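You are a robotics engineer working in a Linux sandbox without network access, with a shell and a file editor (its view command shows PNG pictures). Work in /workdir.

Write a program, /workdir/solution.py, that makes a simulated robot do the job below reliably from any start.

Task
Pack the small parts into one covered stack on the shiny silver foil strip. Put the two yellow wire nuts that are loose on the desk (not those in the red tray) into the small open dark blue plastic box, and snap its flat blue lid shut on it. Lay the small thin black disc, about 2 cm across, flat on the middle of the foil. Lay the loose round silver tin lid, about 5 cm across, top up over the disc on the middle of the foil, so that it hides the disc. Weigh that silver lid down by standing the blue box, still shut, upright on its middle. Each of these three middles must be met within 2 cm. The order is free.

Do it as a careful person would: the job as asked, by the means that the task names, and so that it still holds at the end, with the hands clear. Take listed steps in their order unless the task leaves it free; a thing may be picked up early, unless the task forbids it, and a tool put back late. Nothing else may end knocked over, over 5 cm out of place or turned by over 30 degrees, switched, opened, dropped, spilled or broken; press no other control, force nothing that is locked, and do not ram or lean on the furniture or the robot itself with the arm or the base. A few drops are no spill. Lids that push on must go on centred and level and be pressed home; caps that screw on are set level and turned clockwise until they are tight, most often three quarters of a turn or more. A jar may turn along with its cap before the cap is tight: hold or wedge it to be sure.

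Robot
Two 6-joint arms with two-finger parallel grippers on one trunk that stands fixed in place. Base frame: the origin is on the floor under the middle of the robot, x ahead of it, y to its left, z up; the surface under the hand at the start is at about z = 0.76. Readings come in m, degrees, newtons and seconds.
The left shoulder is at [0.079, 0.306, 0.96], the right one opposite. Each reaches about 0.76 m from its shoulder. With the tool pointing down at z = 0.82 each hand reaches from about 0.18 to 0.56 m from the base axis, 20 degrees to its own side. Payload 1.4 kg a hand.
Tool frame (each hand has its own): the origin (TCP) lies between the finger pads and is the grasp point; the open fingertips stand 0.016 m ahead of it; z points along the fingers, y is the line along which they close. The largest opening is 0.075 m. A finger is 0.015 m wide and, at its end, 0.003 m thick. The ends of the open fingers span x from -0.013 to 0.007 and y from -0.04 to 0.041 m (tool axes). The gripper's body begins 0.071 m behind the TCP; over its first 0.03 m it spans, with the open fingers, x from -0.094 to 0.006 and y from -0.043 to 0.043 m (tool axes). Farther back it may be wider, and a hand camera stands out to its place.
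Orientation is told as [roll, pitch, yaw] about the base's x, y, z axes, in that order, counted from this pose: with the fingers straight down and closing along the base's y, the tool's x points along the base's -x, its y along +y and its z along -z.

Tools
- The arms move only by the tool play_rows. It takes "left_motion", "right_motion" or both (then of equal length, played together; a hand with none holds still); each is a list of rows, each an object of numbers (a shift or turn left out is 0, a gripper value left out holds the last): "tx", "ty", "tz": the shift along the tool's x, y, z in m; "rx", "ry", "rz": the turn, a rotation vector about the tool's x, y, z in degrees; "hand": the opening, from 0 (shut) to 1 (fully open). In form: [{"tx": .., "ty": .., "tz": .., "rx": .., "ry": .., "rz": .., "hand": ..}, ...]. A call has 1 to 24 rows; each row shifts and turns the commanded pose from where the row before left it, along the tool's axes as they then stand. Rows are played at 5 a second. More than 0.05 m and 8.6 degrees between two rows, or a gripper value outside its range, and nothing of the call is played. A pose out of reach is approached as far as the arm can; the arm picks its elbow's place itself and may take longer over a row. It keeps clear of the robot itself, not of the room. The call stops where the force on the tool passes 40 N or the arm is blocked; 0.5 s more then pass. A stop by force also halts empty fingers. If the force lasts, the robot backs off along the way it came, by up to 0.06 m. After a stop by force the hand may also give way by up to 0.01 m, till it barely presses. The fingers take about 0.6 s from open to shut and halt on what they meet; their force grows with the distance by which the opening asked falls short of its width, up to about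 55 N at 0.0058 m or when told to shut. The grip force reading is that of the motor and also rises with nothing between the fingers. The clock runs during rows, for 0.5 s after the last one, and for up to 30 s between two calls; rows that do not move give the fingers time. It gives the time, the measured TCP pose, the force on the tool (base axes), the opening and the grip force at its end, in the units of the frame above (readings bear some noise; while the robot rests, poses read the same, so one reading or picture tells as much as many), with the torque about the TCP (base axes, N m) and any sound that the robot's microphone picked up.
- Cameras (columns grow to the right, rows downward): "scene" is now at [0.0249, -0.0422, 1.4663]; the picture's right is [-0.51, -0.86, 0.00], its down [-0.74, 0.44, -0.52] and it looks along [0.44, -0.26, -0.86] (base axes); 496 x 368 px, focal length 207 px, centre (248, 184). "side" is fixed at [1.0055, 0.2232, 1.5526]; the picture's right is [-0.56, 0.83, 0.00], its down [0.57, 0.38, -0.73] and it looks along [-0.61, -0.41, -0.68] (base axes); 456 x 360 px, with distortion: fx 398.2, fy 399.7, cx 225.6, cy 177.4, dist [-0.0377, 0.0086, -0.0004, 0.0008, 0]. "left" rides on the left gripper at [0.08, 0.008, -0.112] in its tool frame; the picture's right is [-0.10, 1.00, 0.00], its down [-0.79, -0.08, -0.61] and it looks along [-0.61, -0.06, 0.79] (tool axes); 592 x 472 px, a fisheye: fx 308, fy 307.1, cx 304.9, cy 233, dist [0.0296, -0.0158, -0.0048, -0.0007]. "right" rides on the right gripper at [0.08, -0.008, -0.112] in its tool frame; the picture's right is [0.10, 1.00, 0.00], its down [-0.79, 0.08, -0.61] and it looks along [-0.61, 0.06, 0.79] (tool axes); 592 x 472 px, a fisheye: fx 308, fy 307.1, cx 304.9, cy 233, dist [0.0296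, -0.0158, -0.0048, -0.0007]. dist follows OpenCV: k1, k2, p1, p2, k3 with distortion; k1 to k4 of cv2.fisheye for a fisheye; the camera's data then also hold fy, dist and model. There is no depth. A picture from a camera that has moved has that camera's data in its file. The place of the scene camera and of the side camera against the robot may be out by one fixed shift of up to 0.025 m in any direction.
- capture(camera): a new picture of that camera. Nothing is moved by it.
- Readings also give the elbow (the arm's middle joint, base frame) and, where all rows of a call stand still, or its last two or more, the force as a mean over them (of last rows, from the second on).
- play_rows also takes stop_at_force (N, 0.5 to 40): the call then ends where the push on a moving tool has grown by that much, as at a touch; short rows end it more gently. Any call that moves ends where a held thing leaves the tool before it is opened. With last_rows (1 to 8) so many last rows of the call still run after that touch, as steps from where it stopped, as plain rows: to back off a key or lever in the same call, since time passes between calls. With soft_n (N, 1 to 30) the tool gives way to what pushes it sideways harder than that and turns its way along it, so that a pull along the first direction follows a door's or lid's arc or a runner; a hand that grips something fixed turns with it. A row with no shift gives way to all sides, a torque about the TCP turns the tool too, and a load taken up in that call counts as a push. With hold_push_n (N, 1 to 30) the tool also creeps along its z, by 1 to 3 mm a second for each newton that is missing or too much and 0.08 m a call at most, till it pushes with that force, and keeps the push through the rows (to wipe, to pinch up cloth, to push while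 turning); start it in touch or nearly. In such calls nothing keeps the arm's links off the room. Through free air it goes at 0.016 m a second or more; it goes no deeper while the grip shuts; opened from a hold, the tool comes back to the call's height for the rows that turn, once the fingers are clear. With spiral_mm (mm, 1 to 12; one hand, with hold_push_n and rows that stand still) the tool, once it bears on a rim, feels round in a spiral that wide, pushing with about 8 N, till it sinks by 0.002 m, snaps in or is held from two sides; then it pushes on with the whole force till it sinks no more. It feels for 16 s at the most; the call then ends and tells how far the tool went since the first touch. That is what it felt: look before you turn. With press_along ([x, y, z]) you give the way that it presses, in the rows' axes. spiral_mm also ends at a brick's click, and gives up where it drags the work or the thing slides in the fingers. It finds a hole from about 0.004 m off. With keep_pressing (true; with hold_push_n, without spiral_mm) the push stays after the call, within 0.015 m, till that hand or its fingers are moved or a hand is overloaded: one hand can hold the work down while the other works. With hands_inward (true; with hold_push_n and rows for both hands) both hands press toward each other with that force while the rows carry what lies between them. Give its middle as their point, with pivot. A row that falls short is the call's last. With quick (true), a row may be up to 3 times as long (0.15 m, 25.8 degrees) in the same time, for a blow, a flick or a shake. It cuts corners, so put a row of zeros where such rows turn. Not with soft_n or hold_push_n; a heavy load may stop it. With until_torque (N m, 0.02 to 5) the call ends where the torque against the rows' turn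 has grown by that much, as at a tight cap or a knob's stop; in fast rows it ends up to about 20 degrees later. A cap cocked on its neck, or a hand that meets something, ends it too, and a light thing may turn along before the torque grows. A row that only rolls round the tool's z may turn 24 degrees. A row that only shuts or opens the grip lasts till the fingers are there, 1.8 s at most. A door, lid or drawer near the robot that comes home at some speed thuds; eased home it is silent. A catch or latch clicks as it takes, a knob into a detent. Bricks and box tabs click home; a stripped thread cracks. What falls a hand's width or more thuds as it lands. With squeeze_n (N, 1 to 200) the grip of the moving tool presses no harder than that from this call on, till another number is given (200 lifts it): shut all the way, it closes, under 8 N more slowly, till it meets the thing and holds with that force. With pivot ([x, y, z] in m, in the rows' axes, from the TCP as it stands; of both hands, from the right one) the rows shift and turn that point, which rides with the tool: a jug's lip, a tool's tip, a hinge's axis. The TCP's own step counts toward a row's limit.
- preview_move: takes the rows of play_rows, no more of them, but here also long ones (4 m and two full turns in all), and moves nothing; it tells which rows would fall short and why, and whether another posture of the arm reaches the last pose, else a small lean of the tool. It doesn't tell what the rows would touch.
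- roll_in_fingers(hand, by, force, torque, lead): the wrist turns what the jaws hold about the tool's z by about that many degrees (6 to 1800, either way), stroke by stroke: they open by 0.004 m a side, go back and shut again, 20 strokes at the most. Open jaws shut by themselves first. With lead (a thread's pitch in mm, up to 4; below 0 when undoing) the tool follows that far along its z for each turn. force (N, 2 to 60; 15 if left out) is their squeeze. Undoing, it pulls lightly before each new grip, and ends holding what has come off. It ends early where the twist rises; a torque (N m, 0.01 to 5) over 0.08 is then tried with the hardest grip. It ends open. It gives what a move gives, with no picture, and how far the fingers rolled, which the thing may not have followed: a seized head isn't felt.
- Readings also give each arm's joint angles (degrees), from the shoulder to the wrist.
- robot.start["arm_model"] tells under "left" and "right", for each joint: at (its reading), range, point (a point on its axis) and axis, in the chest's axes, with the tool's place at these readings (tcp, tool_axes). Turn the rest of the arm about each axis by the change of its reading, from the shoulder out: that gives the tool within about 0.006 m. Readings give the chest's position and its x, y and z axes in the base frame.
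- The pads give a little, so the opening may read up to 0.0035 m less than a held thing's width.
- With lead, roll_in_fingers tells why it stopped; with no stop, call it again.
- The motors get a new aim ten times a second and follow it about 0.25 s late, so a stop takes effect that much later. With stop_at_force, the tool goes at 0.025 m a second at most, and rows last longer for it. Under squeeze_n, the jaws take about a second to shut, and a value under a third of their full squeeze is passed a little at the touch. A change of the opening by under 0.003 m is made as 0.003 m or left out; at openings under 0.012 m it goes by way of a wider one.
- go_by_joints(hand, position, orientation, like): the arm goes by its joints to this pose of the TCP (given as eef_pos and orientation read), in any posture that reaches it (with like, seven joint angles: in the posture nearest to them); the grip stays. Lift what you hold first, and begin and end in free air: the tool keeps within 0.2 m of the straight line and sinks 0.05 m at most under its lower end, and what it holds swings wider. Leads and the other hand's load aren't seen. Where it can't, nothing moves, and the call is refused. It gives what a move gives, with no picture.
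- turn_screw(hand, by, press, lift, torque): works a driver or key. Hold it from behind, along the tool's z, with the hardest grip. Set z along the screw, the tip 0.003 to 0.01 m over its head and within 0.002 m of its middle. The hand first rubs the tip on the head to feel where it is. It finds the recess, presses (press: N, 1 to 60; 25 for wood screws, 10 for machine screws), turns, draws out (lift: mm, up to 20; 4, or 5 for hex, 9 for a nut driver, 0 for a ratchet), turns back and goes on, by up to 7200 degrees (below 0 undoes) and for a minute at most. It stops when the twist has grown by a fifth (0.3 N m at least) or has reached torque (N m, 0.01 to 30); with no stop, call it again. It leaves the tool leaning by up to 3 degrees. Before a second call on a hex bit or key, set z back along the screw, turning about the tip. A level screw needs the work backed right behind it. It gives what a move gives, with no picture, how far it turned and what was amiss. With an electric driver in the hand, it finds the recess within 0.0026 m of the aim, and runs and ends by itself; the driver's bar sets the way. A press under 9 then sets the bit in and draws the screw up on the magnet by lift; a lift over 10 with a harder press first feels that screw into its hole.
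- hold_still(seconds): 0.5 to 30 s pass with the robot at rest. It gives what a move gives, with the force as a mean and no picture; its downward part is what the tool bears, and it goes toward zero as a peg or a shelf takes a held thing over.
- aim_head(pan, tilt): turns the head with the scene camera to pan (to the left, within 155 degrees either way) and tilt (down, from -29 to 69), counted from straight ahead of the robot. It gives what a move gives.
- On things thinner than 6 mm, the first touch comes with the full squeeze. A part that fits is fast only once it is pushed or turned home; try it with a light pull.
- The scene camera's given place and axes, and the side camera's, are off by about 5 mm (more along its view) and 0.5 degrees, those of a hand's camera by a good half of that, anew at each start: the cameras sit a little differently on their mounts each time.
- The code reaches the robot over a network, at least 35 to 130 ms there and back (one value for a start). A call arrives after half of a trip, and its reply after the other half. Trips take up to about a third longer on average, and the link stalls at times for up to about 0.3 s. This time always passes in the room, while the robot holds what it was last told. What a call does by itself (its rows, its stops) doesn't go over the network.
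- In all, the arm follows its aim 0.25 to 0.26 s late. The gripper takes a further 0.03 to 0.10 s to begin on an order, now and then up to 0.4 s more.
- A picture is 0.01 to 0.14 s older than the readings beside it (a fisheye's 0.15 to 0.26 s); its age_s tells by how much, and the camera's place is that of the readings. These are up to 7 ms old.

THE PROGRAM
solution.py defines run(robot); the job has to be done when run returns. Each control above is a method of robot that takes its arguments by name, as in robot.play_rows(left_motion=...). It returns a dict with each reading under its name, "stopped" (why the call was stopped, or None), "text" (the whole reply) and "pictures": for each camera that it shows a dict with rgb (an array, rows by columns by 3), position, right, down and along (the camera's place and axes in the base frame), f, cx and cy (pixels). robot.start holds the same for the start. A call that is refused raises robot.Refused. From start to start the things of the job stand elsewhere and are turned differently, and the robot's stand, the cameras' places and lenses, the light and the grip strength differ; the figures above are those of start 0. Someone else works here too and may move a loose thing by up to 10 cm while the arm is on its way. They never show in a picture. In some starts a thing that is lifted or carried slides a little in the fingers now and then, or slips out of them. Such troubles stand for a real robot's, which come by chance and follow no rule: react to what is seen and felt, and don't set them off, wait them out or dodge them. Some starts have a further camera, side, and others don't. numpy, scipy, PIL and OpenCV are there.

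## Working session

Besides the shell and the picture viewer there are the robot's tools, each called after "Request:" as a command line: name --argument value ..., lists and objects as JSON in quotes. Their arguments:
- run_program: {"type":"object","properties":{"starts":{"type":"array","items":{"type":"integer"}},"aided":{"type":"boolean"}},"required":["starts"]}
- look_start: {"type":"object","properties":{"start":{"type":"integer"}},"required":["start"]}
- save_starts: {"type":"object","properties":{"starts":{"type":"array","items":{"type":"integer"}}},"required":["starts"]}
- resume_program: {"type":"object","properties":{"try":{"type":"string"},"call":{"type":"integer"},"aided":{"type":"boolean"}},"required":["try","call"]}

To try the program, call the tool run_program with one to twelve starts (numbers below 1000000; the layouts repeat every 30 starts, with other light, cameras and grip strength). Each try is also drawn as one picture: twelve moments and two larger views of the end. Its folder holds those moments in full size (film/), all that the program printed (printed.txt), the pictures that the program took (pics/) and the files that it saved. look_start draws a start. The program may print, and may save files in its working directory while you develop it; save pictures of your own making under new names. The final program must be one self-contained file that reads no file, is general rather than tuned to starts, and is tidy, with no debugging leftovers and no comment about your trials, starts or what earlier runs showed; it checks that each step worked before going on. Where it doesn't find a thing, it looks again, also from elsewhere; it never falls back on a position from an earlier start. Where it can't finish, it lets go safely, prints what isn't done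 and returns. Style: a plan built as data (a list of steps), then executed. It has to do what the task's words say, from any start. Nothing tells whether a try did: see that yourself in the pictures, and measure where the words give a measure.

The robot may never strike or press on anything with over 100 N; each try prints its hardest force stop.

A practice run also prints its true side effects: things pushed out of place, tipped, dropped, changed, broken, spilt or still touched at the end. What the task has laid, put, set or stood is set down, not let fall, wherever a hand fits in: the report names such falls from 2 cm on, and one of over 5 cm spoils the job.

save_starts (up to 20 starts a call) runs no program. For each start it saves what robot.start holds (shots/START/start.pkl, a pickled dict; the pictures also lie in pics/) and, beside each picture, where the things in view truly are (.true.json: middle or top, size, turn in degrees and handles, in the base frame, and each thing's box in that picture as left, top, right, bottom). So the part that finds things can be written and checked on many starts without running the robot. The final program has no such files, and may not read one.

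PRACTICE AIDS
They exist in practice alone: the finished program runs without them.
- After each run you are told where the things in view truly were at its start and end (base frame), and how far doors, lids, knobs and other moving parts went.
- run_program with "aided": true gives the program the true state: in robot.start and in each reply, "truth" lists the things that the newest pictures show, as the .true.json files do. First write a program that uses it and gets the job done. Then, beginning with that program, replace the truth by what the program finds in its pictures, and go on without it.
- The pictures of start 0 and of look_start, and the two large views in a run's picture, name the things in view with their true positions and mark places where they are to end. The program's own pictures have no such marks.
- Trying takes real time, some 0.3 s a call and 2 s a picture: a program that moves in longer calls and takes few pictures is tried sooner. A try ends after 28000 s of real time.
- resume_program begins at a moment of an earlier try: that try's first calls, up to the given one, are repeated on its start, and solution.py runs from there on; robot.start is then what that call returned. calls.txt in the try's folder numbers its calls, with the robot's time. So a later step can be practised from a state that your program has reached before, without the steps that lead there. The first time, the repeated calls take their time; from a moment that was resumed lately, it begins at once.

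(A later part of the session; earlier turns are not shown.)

```bash
cd /workdir; cat src/60_scene.py src/70_plan.py
```

```text
# ---------------------------------------------------------------- the scene

CONVINCING = 0.55                              # the score from which a sighting is believed
RELIEF_STEP = 2                                # map cells to one cell of the height map
CLUTTER_LEVELS = [0.14, 0.11, 0.09, 0.07, 0.055, 0.045, 0.035, 0.025, 0.018, 0.012, 0.007, 0.003]


@dataclass(eq=False)
class Thing:
    name: str
    shapes: tuple                  # the ways in which it may lie
    shape: Shape = None
    pose: np.ndarray = None        # where it was last seen or left
    known: bool = False            # it has not been missed there since
    seen_in: View = None
    cover: "Thing" = None          # what it is inside of, or part of
    searches: int = 0              # how often it has been sought in vain

    @property
    def place(self):
        return self.pose[:2, 3]

    @property
    def top(self):
        return self.pose[2, 3] + (0.001 if self.shape is FOIL else self.shape.height)

    def solid(self):
        return apply(self.pose, self.shape.solid)

    def spans(self, pose):
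        """Whether that pose's origin lies over or under this thing."""
        local = np.abs((np.linalg.inv(self.pose) @ pose)[:2, 3])
        return (local < [self.shape.length / 2, self.shape.width / 2]).all()


@dataclass(eq=False)
class Hold:
    """A thing between the fingers."""
    arm: Arm
    thing: Thing
    pose: np.ndarray               # in the tool's frame
    span: float                    # its width along the closing line
    placings: int = 0              # how often it has been tried to place it from this grip

    def solid(self):
        return apply(self.pose, self.thing.shape.solid)

    def lost(self):
        return self.arm.width < self.span - 0.007

    def level_lean(self):
        """The lean of the hand at which the thing is level."""
        return np.arctan2(-self.pose[0, 2], -self.pose[2, 2])


def relief_cells(points):
    cells = np.round((points[..., :2] - MAP_ORIGIN) / (RELIEF_STEP * CELL)).astype(int)
    return np.clip(cells, 0, np.array(MAP_SHAPE) // RELIEF_STEP - 1)


class Relief:
    """The heights of everything on the desk, to keep the hand clear of. The foil is kept apart
    from them where the fingers have to work on it."""

    def __init__(self, clutter, things, foil=None):
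        heights = clutter.copy()
        for thing in things:
            footprint = np.zeros_like(heights)
            corners = cv2.convexHull(relief_cells(thing.solid())[:, ::-1].astype(np.int32))
            cv2.fillConvexPoly(footprint, corners, thing.solid()[:, 2].max() - DESK)
            heights = np.maximum(heights, footprint)
        self.heights, self.grown, self.foil = heights, {}, foil

    def depth(self, points, margin):
        """How deep these points reach into the relief, with all in it grown sideways by the margin."""
        if margin not in self.grown:
            self.grown[margin] = cv2.dilate(self.heights, disk(round(margin / (RELIEF_STEP * CELL))))
        return (DESK + self.grown[margin][tuple(relief_cells(points).T)] - points[:, 2]).max()

    def crowding(self, points):
        """A cost for standing close to things. The fingertips may reach in under the plate."""
        points = points[(points[:, 0] > PLATE_EDGE + 0.01) | (points[:, 2] > PLATE_BOTTOM)]
        near, loose, wide = (max(self.depth(points, margin), 0) / 0.003 for margin in (0.002, 0.006, 0.014))
        return 10 * near + 4 * min(loose, 1) + min(wide, 1)

    def snagging(self, tips):
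        """A cost for fingertips that come near a long edge of the foil, where they can catch."""
        if self.foil is None:
            return 0.0
        _, across, height = np.abs(apply(np.linalg.inv(self.foil.pose), tips)).T
        gap = np.abs(across - FOIL_EDGE)[height < 0.015].min(initial=1)
        return 6 * np.clip(1.3 - gap / 0.004, 0, 1)


class Scene:
    """What is known of the things on the desk."""

    def __init__(self, things):
        self.things, self.hold, self.clutter = things, None, None

    def exposed(self, *but):
        held = self.hold and self.hold.thing
        return [thing for thing in self.things if thing.known and not thing.cover and thing not in (held, *but)]

    def missing(self):
        return [thing for thing in self.things if not thing.known and not thing.cover]

    def pile(self, thing):
        """The thing and those that lie under or on it."""
        return [other for other in self.exposed() if other.spans(thing.pose) or thing.spans(other.pose)]

    def relief(self, *but):
        return Relief(self.clutter, self.exposed(*but), next((thing for thing in but if thing.shape is FOIL), None))

    def free_pixels(self, view, thing, top):
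        """Where a thing with its top at this height is hidden neither by the robot nor by taller things."""
        hidden = np.zeros_like(view.hidden)
        for other in self.exposed(thing):
            if other.top > top:
                view.paint(hidden, other.solid())
        if self.hold and self.hold.arm is view.arm and self.hold.thing is not thing:
            view.paint(hidden, apply(view.tool(), self.hold.solid()))
        return 1 - (view.hidden | cv2.dilate(hidden, disk(3)))

    def in_sight(self, view, thing):
        """The share of the thing's outline that this view should show well."""
        if view.slant(thing.place) > 1.5:
            return 0.0
        pixels = view.project(apply(thing.pose, outline(thing.shape, thing.pose, view.pose[:3, 3])))
        return marked(self.free_pixels(view, thing, thing.top), pixels).mean()

    def refit(self, view, thing, shape, pose, spread=None):
        top = Thing(thing.name, (), shape, pose).top
        return fit(view, self.free_pixels(view, thing, top), shape, pose, spread)

    def support(self, thing, shape, pose):
        """The height at which a thing of this shape would come to rest there."""
        under = [other.top for other in self.exposed(thing)
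                 if other.spans(pose) and other.shape.length > shape.width / 2]
        return DESK if shape is FOIL else max([DESK] + under)

    def plausible(self, view, thing, sighting):
        """A thing of the job rests on another one or has bare wood around it."""
        shape, pose = sighting.shape, sighting.pose
        support = self.support(thing, shape, pose)
        if abs(support - pose[2, 3]) > 0.004:
            return False
        if thing.pose is not None and self.clutter[tuple(relief_cells(pose[:3, 3]))] > 0.01:
            return False
        around = view.project(apply(pose, ring(shape.length + 0.02, shape.width + 0.02, 0.01, 0)))
        return support > DESK or marked(view.masks["wood"], around).mean() > 0.3

    def best_sighting(self, thing, views, shapes, guesses=()):
        """The place where these views agree best that the thing lies."""
        levels = [DESK]
        if thing.pose is not None:
            levels += [other.top for other in self.exposed(thing)
                       if other.top > DESK + 0.004 and apart(other.pose, thing.pose) < 0.1]
        options = []
        for shape, view in itertools.product(shapes, views):
            for pose in itertools.chain(guesses, *(candidates(view, shape, level) for level in levels)):
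                sighting = self.refit(view, thing, shape, pose)
                if sighting.score > 0.4 and self.plausible(view, thing, sighting):
                    options.append(sighting)
        tried, best = [], Sighting(None, None, 0.0)
        for option in sorted(options, key=lambda option: -option.score):
            if not any(option.shape is other.shape and np.abs(difference(option.pose, other.pose)[:3]).max() < 0.004
                       for other in tried):
                tried.append(option)
                best = max(best, self.poll(thing, option, views), key=lambda sighting: sighting.score)
        return best

    def places_on_foil(self, thing):
        """On the foil no colour sets the disc or the tin lid apart, so they are tried all over it."""
        grid = np.mgrid[-0.07:0.071:0.01, -0.02:0.021:0.01].reshape(2, -1).T
        return [foil.pose @ standing(x, y, 0, foil.top - DESK) for foil in self.exposed() for x, y in grid
                if foil.shape is FOIL and thing.shape in (DISC, TIN_LID) and apart(foil.pose, thing.pose) < 0.1]

    def search(self, thing, views):
        sighting = self.best_sighting(thing, views, thing.shapes, self.places_on_foil(thing))
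        if sighting.score > CONVINCING:
            thing.shape, thing.pose, thing.known, thing.searches = sighting.shape, sighting.pose, True, 0
        return thing.known

    def suppose_hidden(self, thing):
        """A disc that no longer shows anywhere on the desk lies under the tin lid."""
        for lid in self.exposed():
            if lid.shape is TIN_LID and thing.shape is DISC and not thing.known:
                thing.pose, thing.known = thing.pose if lid.spans(thing.pose) else lid.pose, True

    def poll(self, thing, option, views):
        """The sighting, judged and refined by all the views that should show it."""
        trial = Thing(thing.name, (), option.shape, option.pose)
        votes = [self.refit(view, thing, option.shape, option.pose) for view in views
                 if self.in_sight(view, trial) > 0.7]
        shift = np.median([difference(vote.pose, option.pose) for vote in votes + [option] if vote.score > 0.4], axis=0)
        pose = frame(turn(shift[3:]) @ option.pose[:3, :3], option.pose[:3, 3] + shift[:3])
        scores = [vote.score for vote in votes if apart(vote.pose, pose) < 0.003 + 2 * option.shape.slop]
        return Sighting(option.shape, pose, sum(scores) / len(votes) if len(scores) >= min(2, len(views)) else 0.0)

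    def map_clutter(self, views):
        """Carve the height of all else on the desk: a place is free where the ground shows through it."""
        size = tuple(side // RELIEF_STEP for side in MAP_SHAPE)
        ballots = []
        for view in views:
            mask = np.zeros_like(view.hidden)
            for thing in self.exposed():
                view.paint(mask, thing.solid())
            through = cv2.dilate(mask, disk(3)) | view.masks["ground"]
            ballots.append(np.float32(np.where(through, 1, -0.5) * (1 - view.hidden)))
        self.clutter = np.full(size, CLUTTER_LEVELS[0], np.float32)
        for level in CLUTTER_LEVELS[1:]:
            points = at_height(cell_places(8), DESK + level)
            votes = sum(sample(ballot, cv2.resize(view.project(points).astype(np.float32), size[::-1]))
                        for view, ballot in zip(views, ballots))
            self.clutter[votes > 0.9] = level if level > CLUTTER_LEVELS[-1] else 0
        self.clutter = np.maximum(self.clutter, cv2.dilate(self.clutter * (self.clutter > 0.03), disk(3)))
        self.clutter[:relief_cells(np.array([PLATE_EDGE, 0]))[0] + 1] = PLATE_TOP - DESK

    def update(self, view):
        """Follow the things that a new picture shows, and notice those that have moved or are gone,
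        unless a thing that is missing itself may still be hiding them."""
        for thing in sorted(self.exposed(), key=lambda thing: -thing.top):
            share = self.in_sight(view, thing)
            if share < 0.55:
                continue
            sighting = self.refit(view, thing, thing.shape, thing.pose)
            if sighting.score < 0.75:
                elsewhere = self.best_sighting(thing, [view], [thing.shape])
                if elsewhere.score > max(sighting.score + 0.1, 0.7) and apart(elsewhere.pose, thing.pose) < 0.13:
                    sighting = elsewhere
            if sighting.score > CONVINCING:
                thing.pose, thing.seen_in = sighting.pose, view
            elif sighting.score < 0.3 and share > 0.8 and view.slant(thing.place) < 1:
                thing.known = any(lost.pose is not None and lost.spans(thing.pose) for lost in self.missing())

    def update_hold(self, view):
        """Measure how the box or its lid sits between the fingers, where it may have slid down and tilted."""
        hold, tool, shape = self.hold, view.tool(), self.hold.thing.shape
        if shape not in (BOX_LID, OPEN_BOX, SHUT_BOX):
            return
        free = 1 - view.hidden * (shape is BOX_LID)       # the box stands out in front of the fingers
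        steady, slid = (fit(view, free, shape, tool @ hold.pose, spread, tool[:3, :3])
                        for spread in ([0.005, 0.0005, 0, 0, 0, 0.01], [0.002, 0.0005, 0.006, 0, 0.1, 0.01]))
        sighting = slid if slid.score > steady.score + 0.1 else steady
        if sighting.score > CONVINCING:
            hold.pose = np.linalg.inv(tool) @ sighting.pose


# ---------------------------------------------------------------- choosing hand poses

LEANS = np.radians([0, 12, -12, 24, -24, 36, -36])
YAWS = np.radians(np.arange(-180, 181, 15))
HOVER = DESK + 0.06                            # empty fingers travel no lower than this
CLEARANCE = 0.012


@dataclass(eq=False)
class Stance:
    """A pose for taking or leaving a thing, the opening for it, and what it costs."""
    aim: np.ndarray
    opening: float
    cost: float = 0.0
    span: float = 0.0              # the opening with the thing between the fingers
    entry: np.ndarray = None       # an aim to pass on the way down, where that is not straight


def arm_cost(arm, aim):
    """How awkward it is for the arm to come down to this aim; infinite if it cannot."""
    roll = abs(aim[3] - arm.bearing(aim))
    ease = min(arm.ease(aim), arm.ease(raised(aim, 0.05))) if roll < 120 * DEG else -1
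    if ease < 4 * DEG:
        return np.inf
    return 2 * max(0, 1 - ease / (15 * DEG)) + abs(aim[4]) / (15 * DEG) + roll / (180 * DEG) + arm.reluctance(aim)


def ranked(arm, stances, relief):
    """The stances that will do, the best first, once the arm's ease and the hand's room are counted in."""
    for stance in stances:
        stance.cost += arm_cost(arm, stance.aim)
        if stance.cost < np.inf:
            tool = tool_pose(stance.aim)
            tips = [finger_points(opening, 1) for opening in np.linspace(stance.span, stance.opening, 3)]
            stance.cost += relief.crowding(apply(tool, hand_points(stance.opening)))
            stance.cost += relief.snagging(apply(tool, np.concatenate(tips)))
    return sorted((stance for stance in stances if stance.cost < 40), key=lambda stance: stance.cost)


def grasps(thing):
    """The ways of taking a thing, grouped by how it then lies in the hand."""
    shape, yaw = thing.shape, yaw_of(thing.pose)
    half_turns = np.arange(-2, 3) * np.pi
    ways = [(shape.width, YAWS if shape.round else yaw + half_turns, 0.0)]
    if not shape.round and shape is not FALLEN_NUT:
        ways.append((shape.length, yaw + np.pi / 2 + half_turns, 1.0))
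    for (span, yaws, cost), lean in itertools.product(ways, LEANS):
        z = thing.pose[2, 3] + shape.grip + 0.006 * abs(np.sin(lean))
        yield [Stance(np.r_[thing.place, z, yaw, lean], min(span + 0.02, MAX_OPENING), cost, span) for yaw in yaws]


def releases(hold, target, yaws):
    """The stances that leave the held thing level with the middle of its underside at target."""
    stances = []
    for yaw in yaws:
        aim = np.r_[0, 0, 0, yaw, hold.level_lean()]
        aim[:3] = target - (tool_pose(aim) @ hold.pose)[:3, 3]
        stances.append(Stance(aim, min(hold.span + 0.008, MAX_OPENING), span=hold.span))
    return stances


def lowest_way(arm, goal, lowest):
    """Aims that lead to above the goal, keeping as low as `lowest` lets them. They swerve where
    that pays, and lean the hand where the arm could not follow otherwise."""
    change = goal - arm.aim
    count = int(max(np.linalg.norm(change[:2]) / 0.018, np.linalg.norm(change[3:]) / (5 * DEG))) + 2
    parts, steps = np.linspace(0, 1, count)[:, None], np.arange(count)
    aside = heading(np.arctan2(change[1], change[0]) + np.pi / 2) * min(np.linalg.norm(change[:2]), 0.2)
    slopes = 0.012 * np.maximum(np.abs(steps - steps[:, None]) - 1, 0)
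    end = np.maximum(lowest(goal), goal)
    for lean in LEANS:
        ways = []
        for swerve in (0, 0.25, -0.25, 0.5, -0.5):
            aims = arm.aim + parts * change + [0, 0, 0, 0, lean]
            aims[:, :2] += swerve * np.sin(np.pi * parts) * aside
            aims = np.array([lowest(aim) for aim in aims])
            aims[[0, -1], 2] = np.maximum(aims[[0, -1], 2], [arm.aim[2] - 0.012, goal[2]])
            aims[:, 2] = (aims[:, 2] - slopes).max(1)
            ways.append((aims[:, 2].mean() + 0.012 * abs(swerve), [*aims, end]))
        for _, aims in sorted(ways, key=lambda way: way[0]):
            if all(arm.ease(aim) > 0 for aim in aims):
                return aims
    arm.shunned.append(goal)
    raise Setback(f"the {arm.side} arm has no way there")
```

```bash
cd /workdir; grep -h "!! play" runs/03[345]_*/notes.txt -H | grep -v "left the tool"; cat dev/calls.py; cat dev/tail.py
```

```text
runs/033_start0/notes.txt: 224 !! play_rows stopped in row 3 (right hand): the force on the tool passed its limit at 40 N (the readings are from after the stop); the commanded pose is now the measured one None
runs/033_start0/notes.txt: 225 !! play_rows stopped in row 3 (right hand): the force on the tool passed its limit at 203 N (the readings are from after the stop); the commanded pose is now the measured one None
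runs/033_start13/notes.txt: 120 !! play_rows stopped in row 6 (left hand): the force on the tool passed its limit at 40 N (the readings are from after the stop); the commanded pose is now the measured one None
runs/033_start24/notes.txt: 736 !! play_rows stopped in row 4 (right hand): the force on the tool passed its limit at 40 N (the readings are from after the stop); the commanded pose is now the measured one None
runs/033_start25/notes.txt: 130 !! play_rows stopped in row 4 (right hand): the force on the tool passed its limit at 40 N (the readings are from after the stop); the commanded pose is now the measured one None
runs/033_start25/notes.txt: 311 !! play_rows stopped in row 3 (right hand): the force on the tool passed its limit at 40 N (the readings are from after the stop); the commanded pose is now the measured one None
runs/033_start25/notes.txt: 442 !! play_rows stopped in row 1 (right hand): the force on the tool passed its limit at 40 N (the readings are from after the stop); the commanded pose is now the measured one None
runs/033_start25/notes.txt: 577 !! play_rows stopped in row 1 (right hand): the force on the tool passed its limit at 40 N (the readings are from after the stop); the commanded pose is now the measured one None
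runs/033_start29/notes.txt: 274 !! play_rows stopped in row 6 (right hand): the force on the tool passed its limit at 40 N (the readings are from after the stop); the commanded pose is now the measured one None
runs/033_start29/notes.txt: 527 !! play_rows stopped in row 1 (right hand): the force on the tool passed its limit at 72 N (the readings are from after the stop); the commanded pose is now the measured one None
runs/034_start0/notes.txt: 318 !! play_rows stopped in row 4 (right hand): the force on the tool passed its limit at 40 N (the readings are from after the stop); the commanded pose is now the measured one None
runs/034_start18/notes.txt: 134 !! play_rows stopped in row 3 (left hand): the force on the tool passed its limit at 40 N (the readings are from after the stop); the commanded pose is now the measured one None
runs/034_start24/notes.txt: 570 !! play_rows stopped in row 3 (right hand): the force on the tool passed its limit at 50 N (the readings are from after the stop); the commanded pose is now the measured one None
runs/034_start29/notes.txt: 357 !! play_rows stopped in row 3 (right hand): the force on the tool passed its limit at 89 N (the readings are from after the stop); the commanded pose is now the measured one None
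runs/035_start0/notes.txt: 150 !! play_rows stopped in row 1 (right hand): the force on the tool passed its limit at 40 N (the readings are from after the stop); the commanded pose is now the measured one None
runs/035_start18/notes.txt: 507 !! play_rows stopped in row 3 (left hand): the force on the tool passed its limit at 40 N (the readings are from after the stop); the commanded pose is now the measured one None
runs/035_start18/notes.txt: 508 !! play_rows stopped in row 3 (left hand): the force on the tool passed its limit at 40 N (the readings are from after the stop); the commanded pose is now the measured one None
runs/035_start25/notes.txt: 670 !! play_rows stopped in row 1 (right hand): the force on the tool passed its limit at 40 N (the readings are from after the stop); the commanded pose is now the measured one None
runs/035_start29/notes.txt: 172 !! play_rows stopped in row 3 (right hand): the force on the tool passed its limit at 40 N (the readings are from after the stop); the commanded pose is now the measured one None
"""calls.py RUN side lo hi"""
import pickle,zlib,sys
start,log=pickle.loads(zlib.decompress(open('/workdir/runs/'+sys.argv[1]+'/log.z','rb').read()));s=sys.argv[2]
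for lo,hi in zip(sys.argv[3::2],sys.argv[4::2]):
  for i in range(int(lo)-1,int(hi)):
    n,k,r=log[i]
    if isinstance(r,dict) and n!='capture' and s+'_eef_pos' in r:
        t=r['text'];j=t.find('out of reach')
        print(i+1,r['time_s'],n[:4],[len(v) if isinstance(v,list) else v for v in k.values()],r[s+'_eef_pos'],r[s+'_orientation'],r[s+'_force'],r[s+'_gripper_width'],r[s+'_gripper_force'],t[j:j+150] if j>0 else '',(r['stopped'] or '')[:20],r.get('heard') or '')


# ======== development wrapper
import pickle, time, traceback, zlib
_NAMES={'blue box':'blue pill box','blue lid':'blue pill box lid','tin lid':'wide screw tin lid','black disc':'lens cap','first wire nut':'yellow wire nut','second wire nut':'yellow wire nut','foil':'antistatic bag'}
_CAP=560;_LOG=[];_NOTES=[];_ROB=[None]
def _note(*a):
    _NOTES.append('%4d '%len(_LOG)+' '.join(str(x) for x in a))
    if getattr(_ROB[0],'echo',False): _print(_NOTES[-1])
def _f(v,k=1,d=1): return '['+' '.join(f'{x*k:.{d}f}' for x in np.ravel(v))+']'
def _aim(a): return _f(a[:3],1000,0)+_f(a[3:],1/DEG,0)
class _Rec:
    def __init__(s,r): s.r=r;s.start=r.start;s.Refused=r.Refused;s.truth=None
    def __getattr__(s,n):
        if n=='echo': return getattr(s.r,'__dict__',{}).get('echo',False)
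        f=getattr(s.r,n)
        def g(**k):
            if len(_LOG)>_CAP: raise KeyboardInterrupt('cap')
            try: out=f(**k)
            except s.Refused as e: _LOG.append((n,k,('refused',str(e))));_note('REFUSED',n,e);raise
            keep=dict(out)
            if n!='capture': keep.pop('pictures',None);keep.pop('truth',None)
            else: s.truth=out.get('truth')
            _LOG.append((n,k,keep))
            if out.get('stopped') or out.get('heard'): _note('!!',n,out.get('stopped'),out.get('heard'))
            if n=='preview_move' and 'fall short' in out['text']: _note('preview:',out['text'][:200])
            return out
        return g
def _wrap(c,n,before=None,after=None):
    f=getattr(c,n)
    def g(*a,**k):
        if before: before(*a,**k)
        r=f(*a,**k)
        if after: after(r,*a,**k)
        return r
    setattr(c,n,g)
def _tr(names):
    return ' '.join(f"{t['name'][-8:]}{_f(t['centre'],1000,0)}y{t.get('yaw')}t{t.get('tilt')}" for t in (_ROB[0].truth or []) if t['name'] in names)
_SC={}
def _after_refit(r,s,view,thing,*a): _SC.setdefault(thing.name,round(r.score,2))
def _after_look(v,w,arm):
    _note('look',arm.side,_aim(arm.aim),'slack',_f(v.slack[:3],1e3),_f(v.slack[3:],1/DEG,2),' '.join(f"{t.name.split()[0] if 'nut' in t.name else t.name.split()[-1]}:{_SC.get(t.name,'-')}{'' if t.seen_in is v else '?'}" for t in w.scene.things if t.name in _SC))
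    if _ROB[0].truth: _note('     truth',_tr(set(_NAMES.values())))
    _note('     mine ',' '.join(f"{t.name.split()[-1]}{_f(t.pose[:3,3],1000)}y{yaw_of(t.pose)/DEG:.1f}" for t in w.scene.things if t.seen_in is v),('hold '+_f(w.scene.hold.pose[:3,3],1e3)+_f(turn_vector(w.scene.hold.pose[:3,:3]),1/DEG)) if w.scene.hold else '')
_wrap(Scene,'refit',after=_after_refit)
_wrap(Worker,'look',before=lambda *a:_SC.clear(),after=_after_look)
_wrap(Worker,'plan',after=lambda r,w,t,p:_note('PLAN',t.name,type(p).__name__,r and (r[0].arm.side,_aim(r[1].aim),r[0].span,round(float(r[1].cost),1))))
_wrap(Worker,'best_release',after=lambda r,w,p:_note('release',_aim(r.aim),round(float(r.cost),1)))
_wrap(Worker,'lower',after=lambda r,w,arm,aim,**k:_note('lowered err',_f((arm.present_aim()-aim)[:3],1e3),_f((arm.present_aim()-aim)[3:],1/DEG,2),'F',arm.reading('force')))
_wrap(Worker,'take_stock',after=lambda r,w,v:_note('stock',[(t.name,t.known and _f(t.place,1e3,0)) for t in w.scene.things],[_f(a.errors[6:9],1e3) for a in w.arms]))
_print=print
def print(*a):
    _NOTES.append('%4d PRINT '%len(_LOG)+' '.join(map(str,a)));_print(*a)
    if len(a)>1 and isinstance(a[1],Exception) and not isinstance(a[1],(Setback,_ROB[0].Refused)): _note(traceback.format_exc())
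_wrap(Scene,'search',after=lambda r,s,t,v:_note('search',t.name,len(v),r,r and (_f(t.pose[:3,3],1e3,0),t.shape is FALLEN_NUT)))
_wrap(View,'plate_edge',after=lambda r,v:_note('plate edge',round(r,4)))
_wrap(Arm,'grip',after=lambda r,a,o,**k:_note('grip',round(o,4),'->',a.width))
_wrap(SnapOn,'seat',after=lambda r,s,arm,aim:_note('seated',_f(-arm.miss(),1e3),_f((arm.present_aim()-aim)[3:],1/DEG,2)))
_cc=cv2.connectedComponentsWithStats
def _cc2(m,*a,**k):
    r=_cc(m,*a,**k);_note('blobs',r[2][1:,4]//4);return r
cv2.connectedComponentsWithStats=_cc2
_wrap(Arm,'push_down',after=lambda r,a,f:_note('push',f,_f((a.present_aim()-a.aim)[:3],1e3,2),a.reading('force'),a.reply.get('heard')))
_run=run
def run(robot):
    _LOG.clear();_NOTES.clear();r=_ROB[0]=_Rec(robot);t0=time.time()
    try: _run(r)
    except BaseException as e:
        _note(traceback.format_exc())
        if r.echo: raise
        print('CRASH',traceback.format_exc()[-400:])
    finally:
        if not r.echo:
            _note('real',round(time.time()-t0),'cpu',round(time.process_time()))
            open('notes.txt','w').write('\n'.join(_NOTES)+'\n')
            open('log.z','wb').write(zlib.compress(pickle.dumps((robot.start,_LOG)),1))
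```

```bash
cd /workdir/dev; python3 calls.py 033_start25 right 440 446 575 581; echo; python3 calls.py 033_start29 right 524 530; echo; python3 calls.py 035_start0 right 148 153; echo;  python3 calls.py 035_start25 right 668 673; echo; python3 calls.py 035_start18 left 504 511;  echo; python3 calls.py 033_start0 right 221 227
```

```text
440 562.3 play [2] [0.2363, -0.1429, 0.8386] [-0.2, 5.1, 44.9] [2.0, 2.0, -1.3] 0.0711 0.0   
441 564.4 play [7] [0.2347, -0.1431, 0.781] [-0.2, 5.7, 45.1] [0.9, -0.1, 1.8] 0.0711 0.0   
442 566.3 play [1, 20] [0.2333, -0.1457, 0.7798] [-0.4, 6.1, 45.0] [0.0, 0.7, 0.1] 0.0495 19.5  stopped in row 1 (ri 
444 568.0 play [4] [0.2364, -0.1431, 0.8167] [-0.2, 5.0, 44.9] [-0.9, 0.8, -1.8] 0.0495 20.6   
445 570.6 play [10] [0.3006, -0.0028, 0.793] [-1.7, 5.5, 30.1] [-3.3, -3.9, 0.9] 0.0495 20.0   
446 572.3 play [5] [0.3022, -0.0019, 0.7815] [-2.2, 5.2, 29.8] [0.2, -0.7, 1.8] 0.0495 19.9   
575 726.4 play [2] [0.2299, -0.1449, 0.8383] [-1.5, 5.4, 30.2] [0.6, 0.5, -1.0] 0.0708 0.0   
576 728.5 play [7] [0.2292, -0.1444, 0.7811] [-1.4, 5.3, 30.2] [-2.2, -1.5, 3.4] 0.0708 0.1   
577 730.5 play [1, 20] [0.228, -0.1459, 0.7797] [-1.5, 5.9, 30.1] [0.6, 0.7, 0.1] 0.0492 19.1  stopped in row 1 (ri 
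579 732.1 play [4] [0.2327, -0.1431, 0.8179] [-1.3, 4.8, 29.8] [-0.6, 1.4, -0.9] 0.0492 18.2   
580 734.8 play [10] [0.3033, -0.0029, 0.7909] [-2.1, 5.3, 30.1] [-3.7, -3.6, 1.9] 0.0492 18.9   
581 736.5 play [5] [0.3021, -0.0018, 0.7813] [-2.2, 5.7, 29.9] [0.2, 0.3, 3.3] 0.0492 18.5   

524 702.8 play [2] [0.1899, -0.127, 0.7801] [-1.7, 35.8, -47.0] [4.0, -1.5, -0.4] 0.0417 0.0   
525 703.8 play [2] [0.1881, -0.1269, 0.7799] [-1.9, 35.7, -46.8] [2.5, -1.0, 0.1] 0.0417 0.1   
526 707.0 play [1, 15.0] [0.1871, -0.1286, 0.7779] [-1.6, 35.1, -45.8] [-1.0, -0.9, -0.2] 0.0 38.8   
527 708.1 play [1] [0.1874, -0.1275, 0.7791] [-1.7, 35.5, -46.4] [1.4, 0.0, 0.5] 0.0386 0.0  stopped in row 1 (ri 
528 709.8 play [6] [0.2039, -0.1289, 0.8368] [-1.7, 35.9, -46.6] [-0.6, 1.9, -2.0] 0.0359 0.0   
529 710.8 play [1] [0.2041, -0.1289, 0.8368] [-1.8, 35.9, -46.6] [-1.2, 0.6, -1.0] 0.0749 0.1   
530 714.8 play [17] [0.2464, -0.1131, 0.8869] [-0.5, -0.1, 22.9] [2.0, 1.3, 0.0] 0.0749 0.1   

148 238.5 play [7] [0.2125, -0.1219, 0.7846] [2.5, 25.2, 49.6] [0.4, -1.9, 2.3] 0.0707 0.0   
149 239.6 play [2] [0.2121, -0.1212, 0.7831] [2.4, 25.3, 49.8] [-1.0, -1.9, 0.6] 0.0707 0.1   
150 242.3 play [1, 20] [0.211, -0.1194, 0.7834] [2.9, 25.3, 49.8] [0.5, 0.0, 0.4] 0.0491 16.4  stopped in row 1 (ri 
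151 246.8 play [19] [0.2133, -0.1209, 0.8066] [2.6, 24.9, 49.7] [-0.1, 0.0, -2.4] 0.0491 16.3   
153 248.3 play [3] [0.2146, -0.1208, 0.8211] [2.6, 24.7, 49.6] [1.1, 3.7, -3.1] 0.0491 16.0   

668 898.2 play [2] [0.235, -0.1545, 0.8393] [-2.4, 4.9, 15.0] [-0.1, 1.1, -2.9] 0.0708 0.0   
669 900.3 play [7] [0.2346, -0.1542, 0.7816] [-2.4, 4.8, 15.1] [0.6, -0.2, 1.6] 0.0708 0.1   
670 902.2 play [1, 20] [0.2344, -0.1558, 0.7806] [-2.7, 4.9, 14.9] [0.1, 0.0, 0.5] 0.0492 20.0  stopped in row 1 (ri 
671 906.8 play [19] [0.2361, -0.1532, 0.806] [-2.3, 4.8, 14.9] [-0.6, -0.5, -2.9] 0.049 19.9   
673 908.0 play [2] [0.2363, -0.1543, 0.8185] [-2.3, 4.6, 15.0] [1.4, 2.0, -2.2] 0.049 19.5   

504 728.2 play [2] [0.2323, -0.072, 0.78] [-0.2, 2.0, -31.7] [-1.3, 3.6, 2.2] 0.0711 0.0   
505 730.8 play [1, 20] [0.2323, -0.0715, 0.7802] [-0.4, 2.2, -31.5] [2.5, -6.3, 3.4] 0.0494 15.2   
507 732.0 play [4] [0.2307, -0.0718, 0.7807] [-0.4, 2.4, -31.7] [-0.1, 0.3, 0.7] 0.049 16.5  stopped in row 3 (le 
508 733.5 play [3] [0.2292, -0.0672, 0.8063] [0.6, 3.7, -31.6] [0.7, 0.1, -0.5] 0.049 17.1  stopped in row 3 (le 
509 734.2 go_b ['left', 3, 3, 7] [0.2295, -0.0671, 0.8063] [0.6, 3.7, -31.6] [0.4, -0.3, 0.0] 0.049 16.6   
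510 735.4 play [2] [0.2292, -0.0629, 0.8128] [0.2, 4.8, -31.6] [2.0, -5.1, -2.6] 0.049 16.6   

221 303.2 play [2] [0.2073, -0.1244, 0.7784] [0.4, 1.2, 19.1] [-1.9, -3.0, 2.2] 0.071 0.1   
222 305.7 play [1, 20] [0.2075, -0.1249, 0.778] [0.1, 1.2, 19.1] [0.1, -1.9, 2.2] 0.0494 16.2   
224 307.1 play [4] [0.2069, -0.1259, 0.7794] [-0.1, 1.4, 19.1] [1.7, 1.5, 0.2] 0.0491 15.9  stopped in row 3 (ri 
225 308.4 play [3] [0.2066, -0.1287, 0.7832] [-0.8, 1.9, 19.0] [0.9, 1.7, -1.8] 0.0486 16.8  stopped in row 3 (ri 
226 309.2 go_b ['right', 3, 3, 7] [0.2067, -0.1287, 0.7831] [-0.8, 1.9, 18.9] [-0.3, -0.9, 0.6] 0.0486 16.2   
227 310.7 play [4] [0.208, -0.128, 0.8134] [0.7, 1.0, 18.9] [-0.8, -0.4, -2.5] 0.0486 16.2   
```

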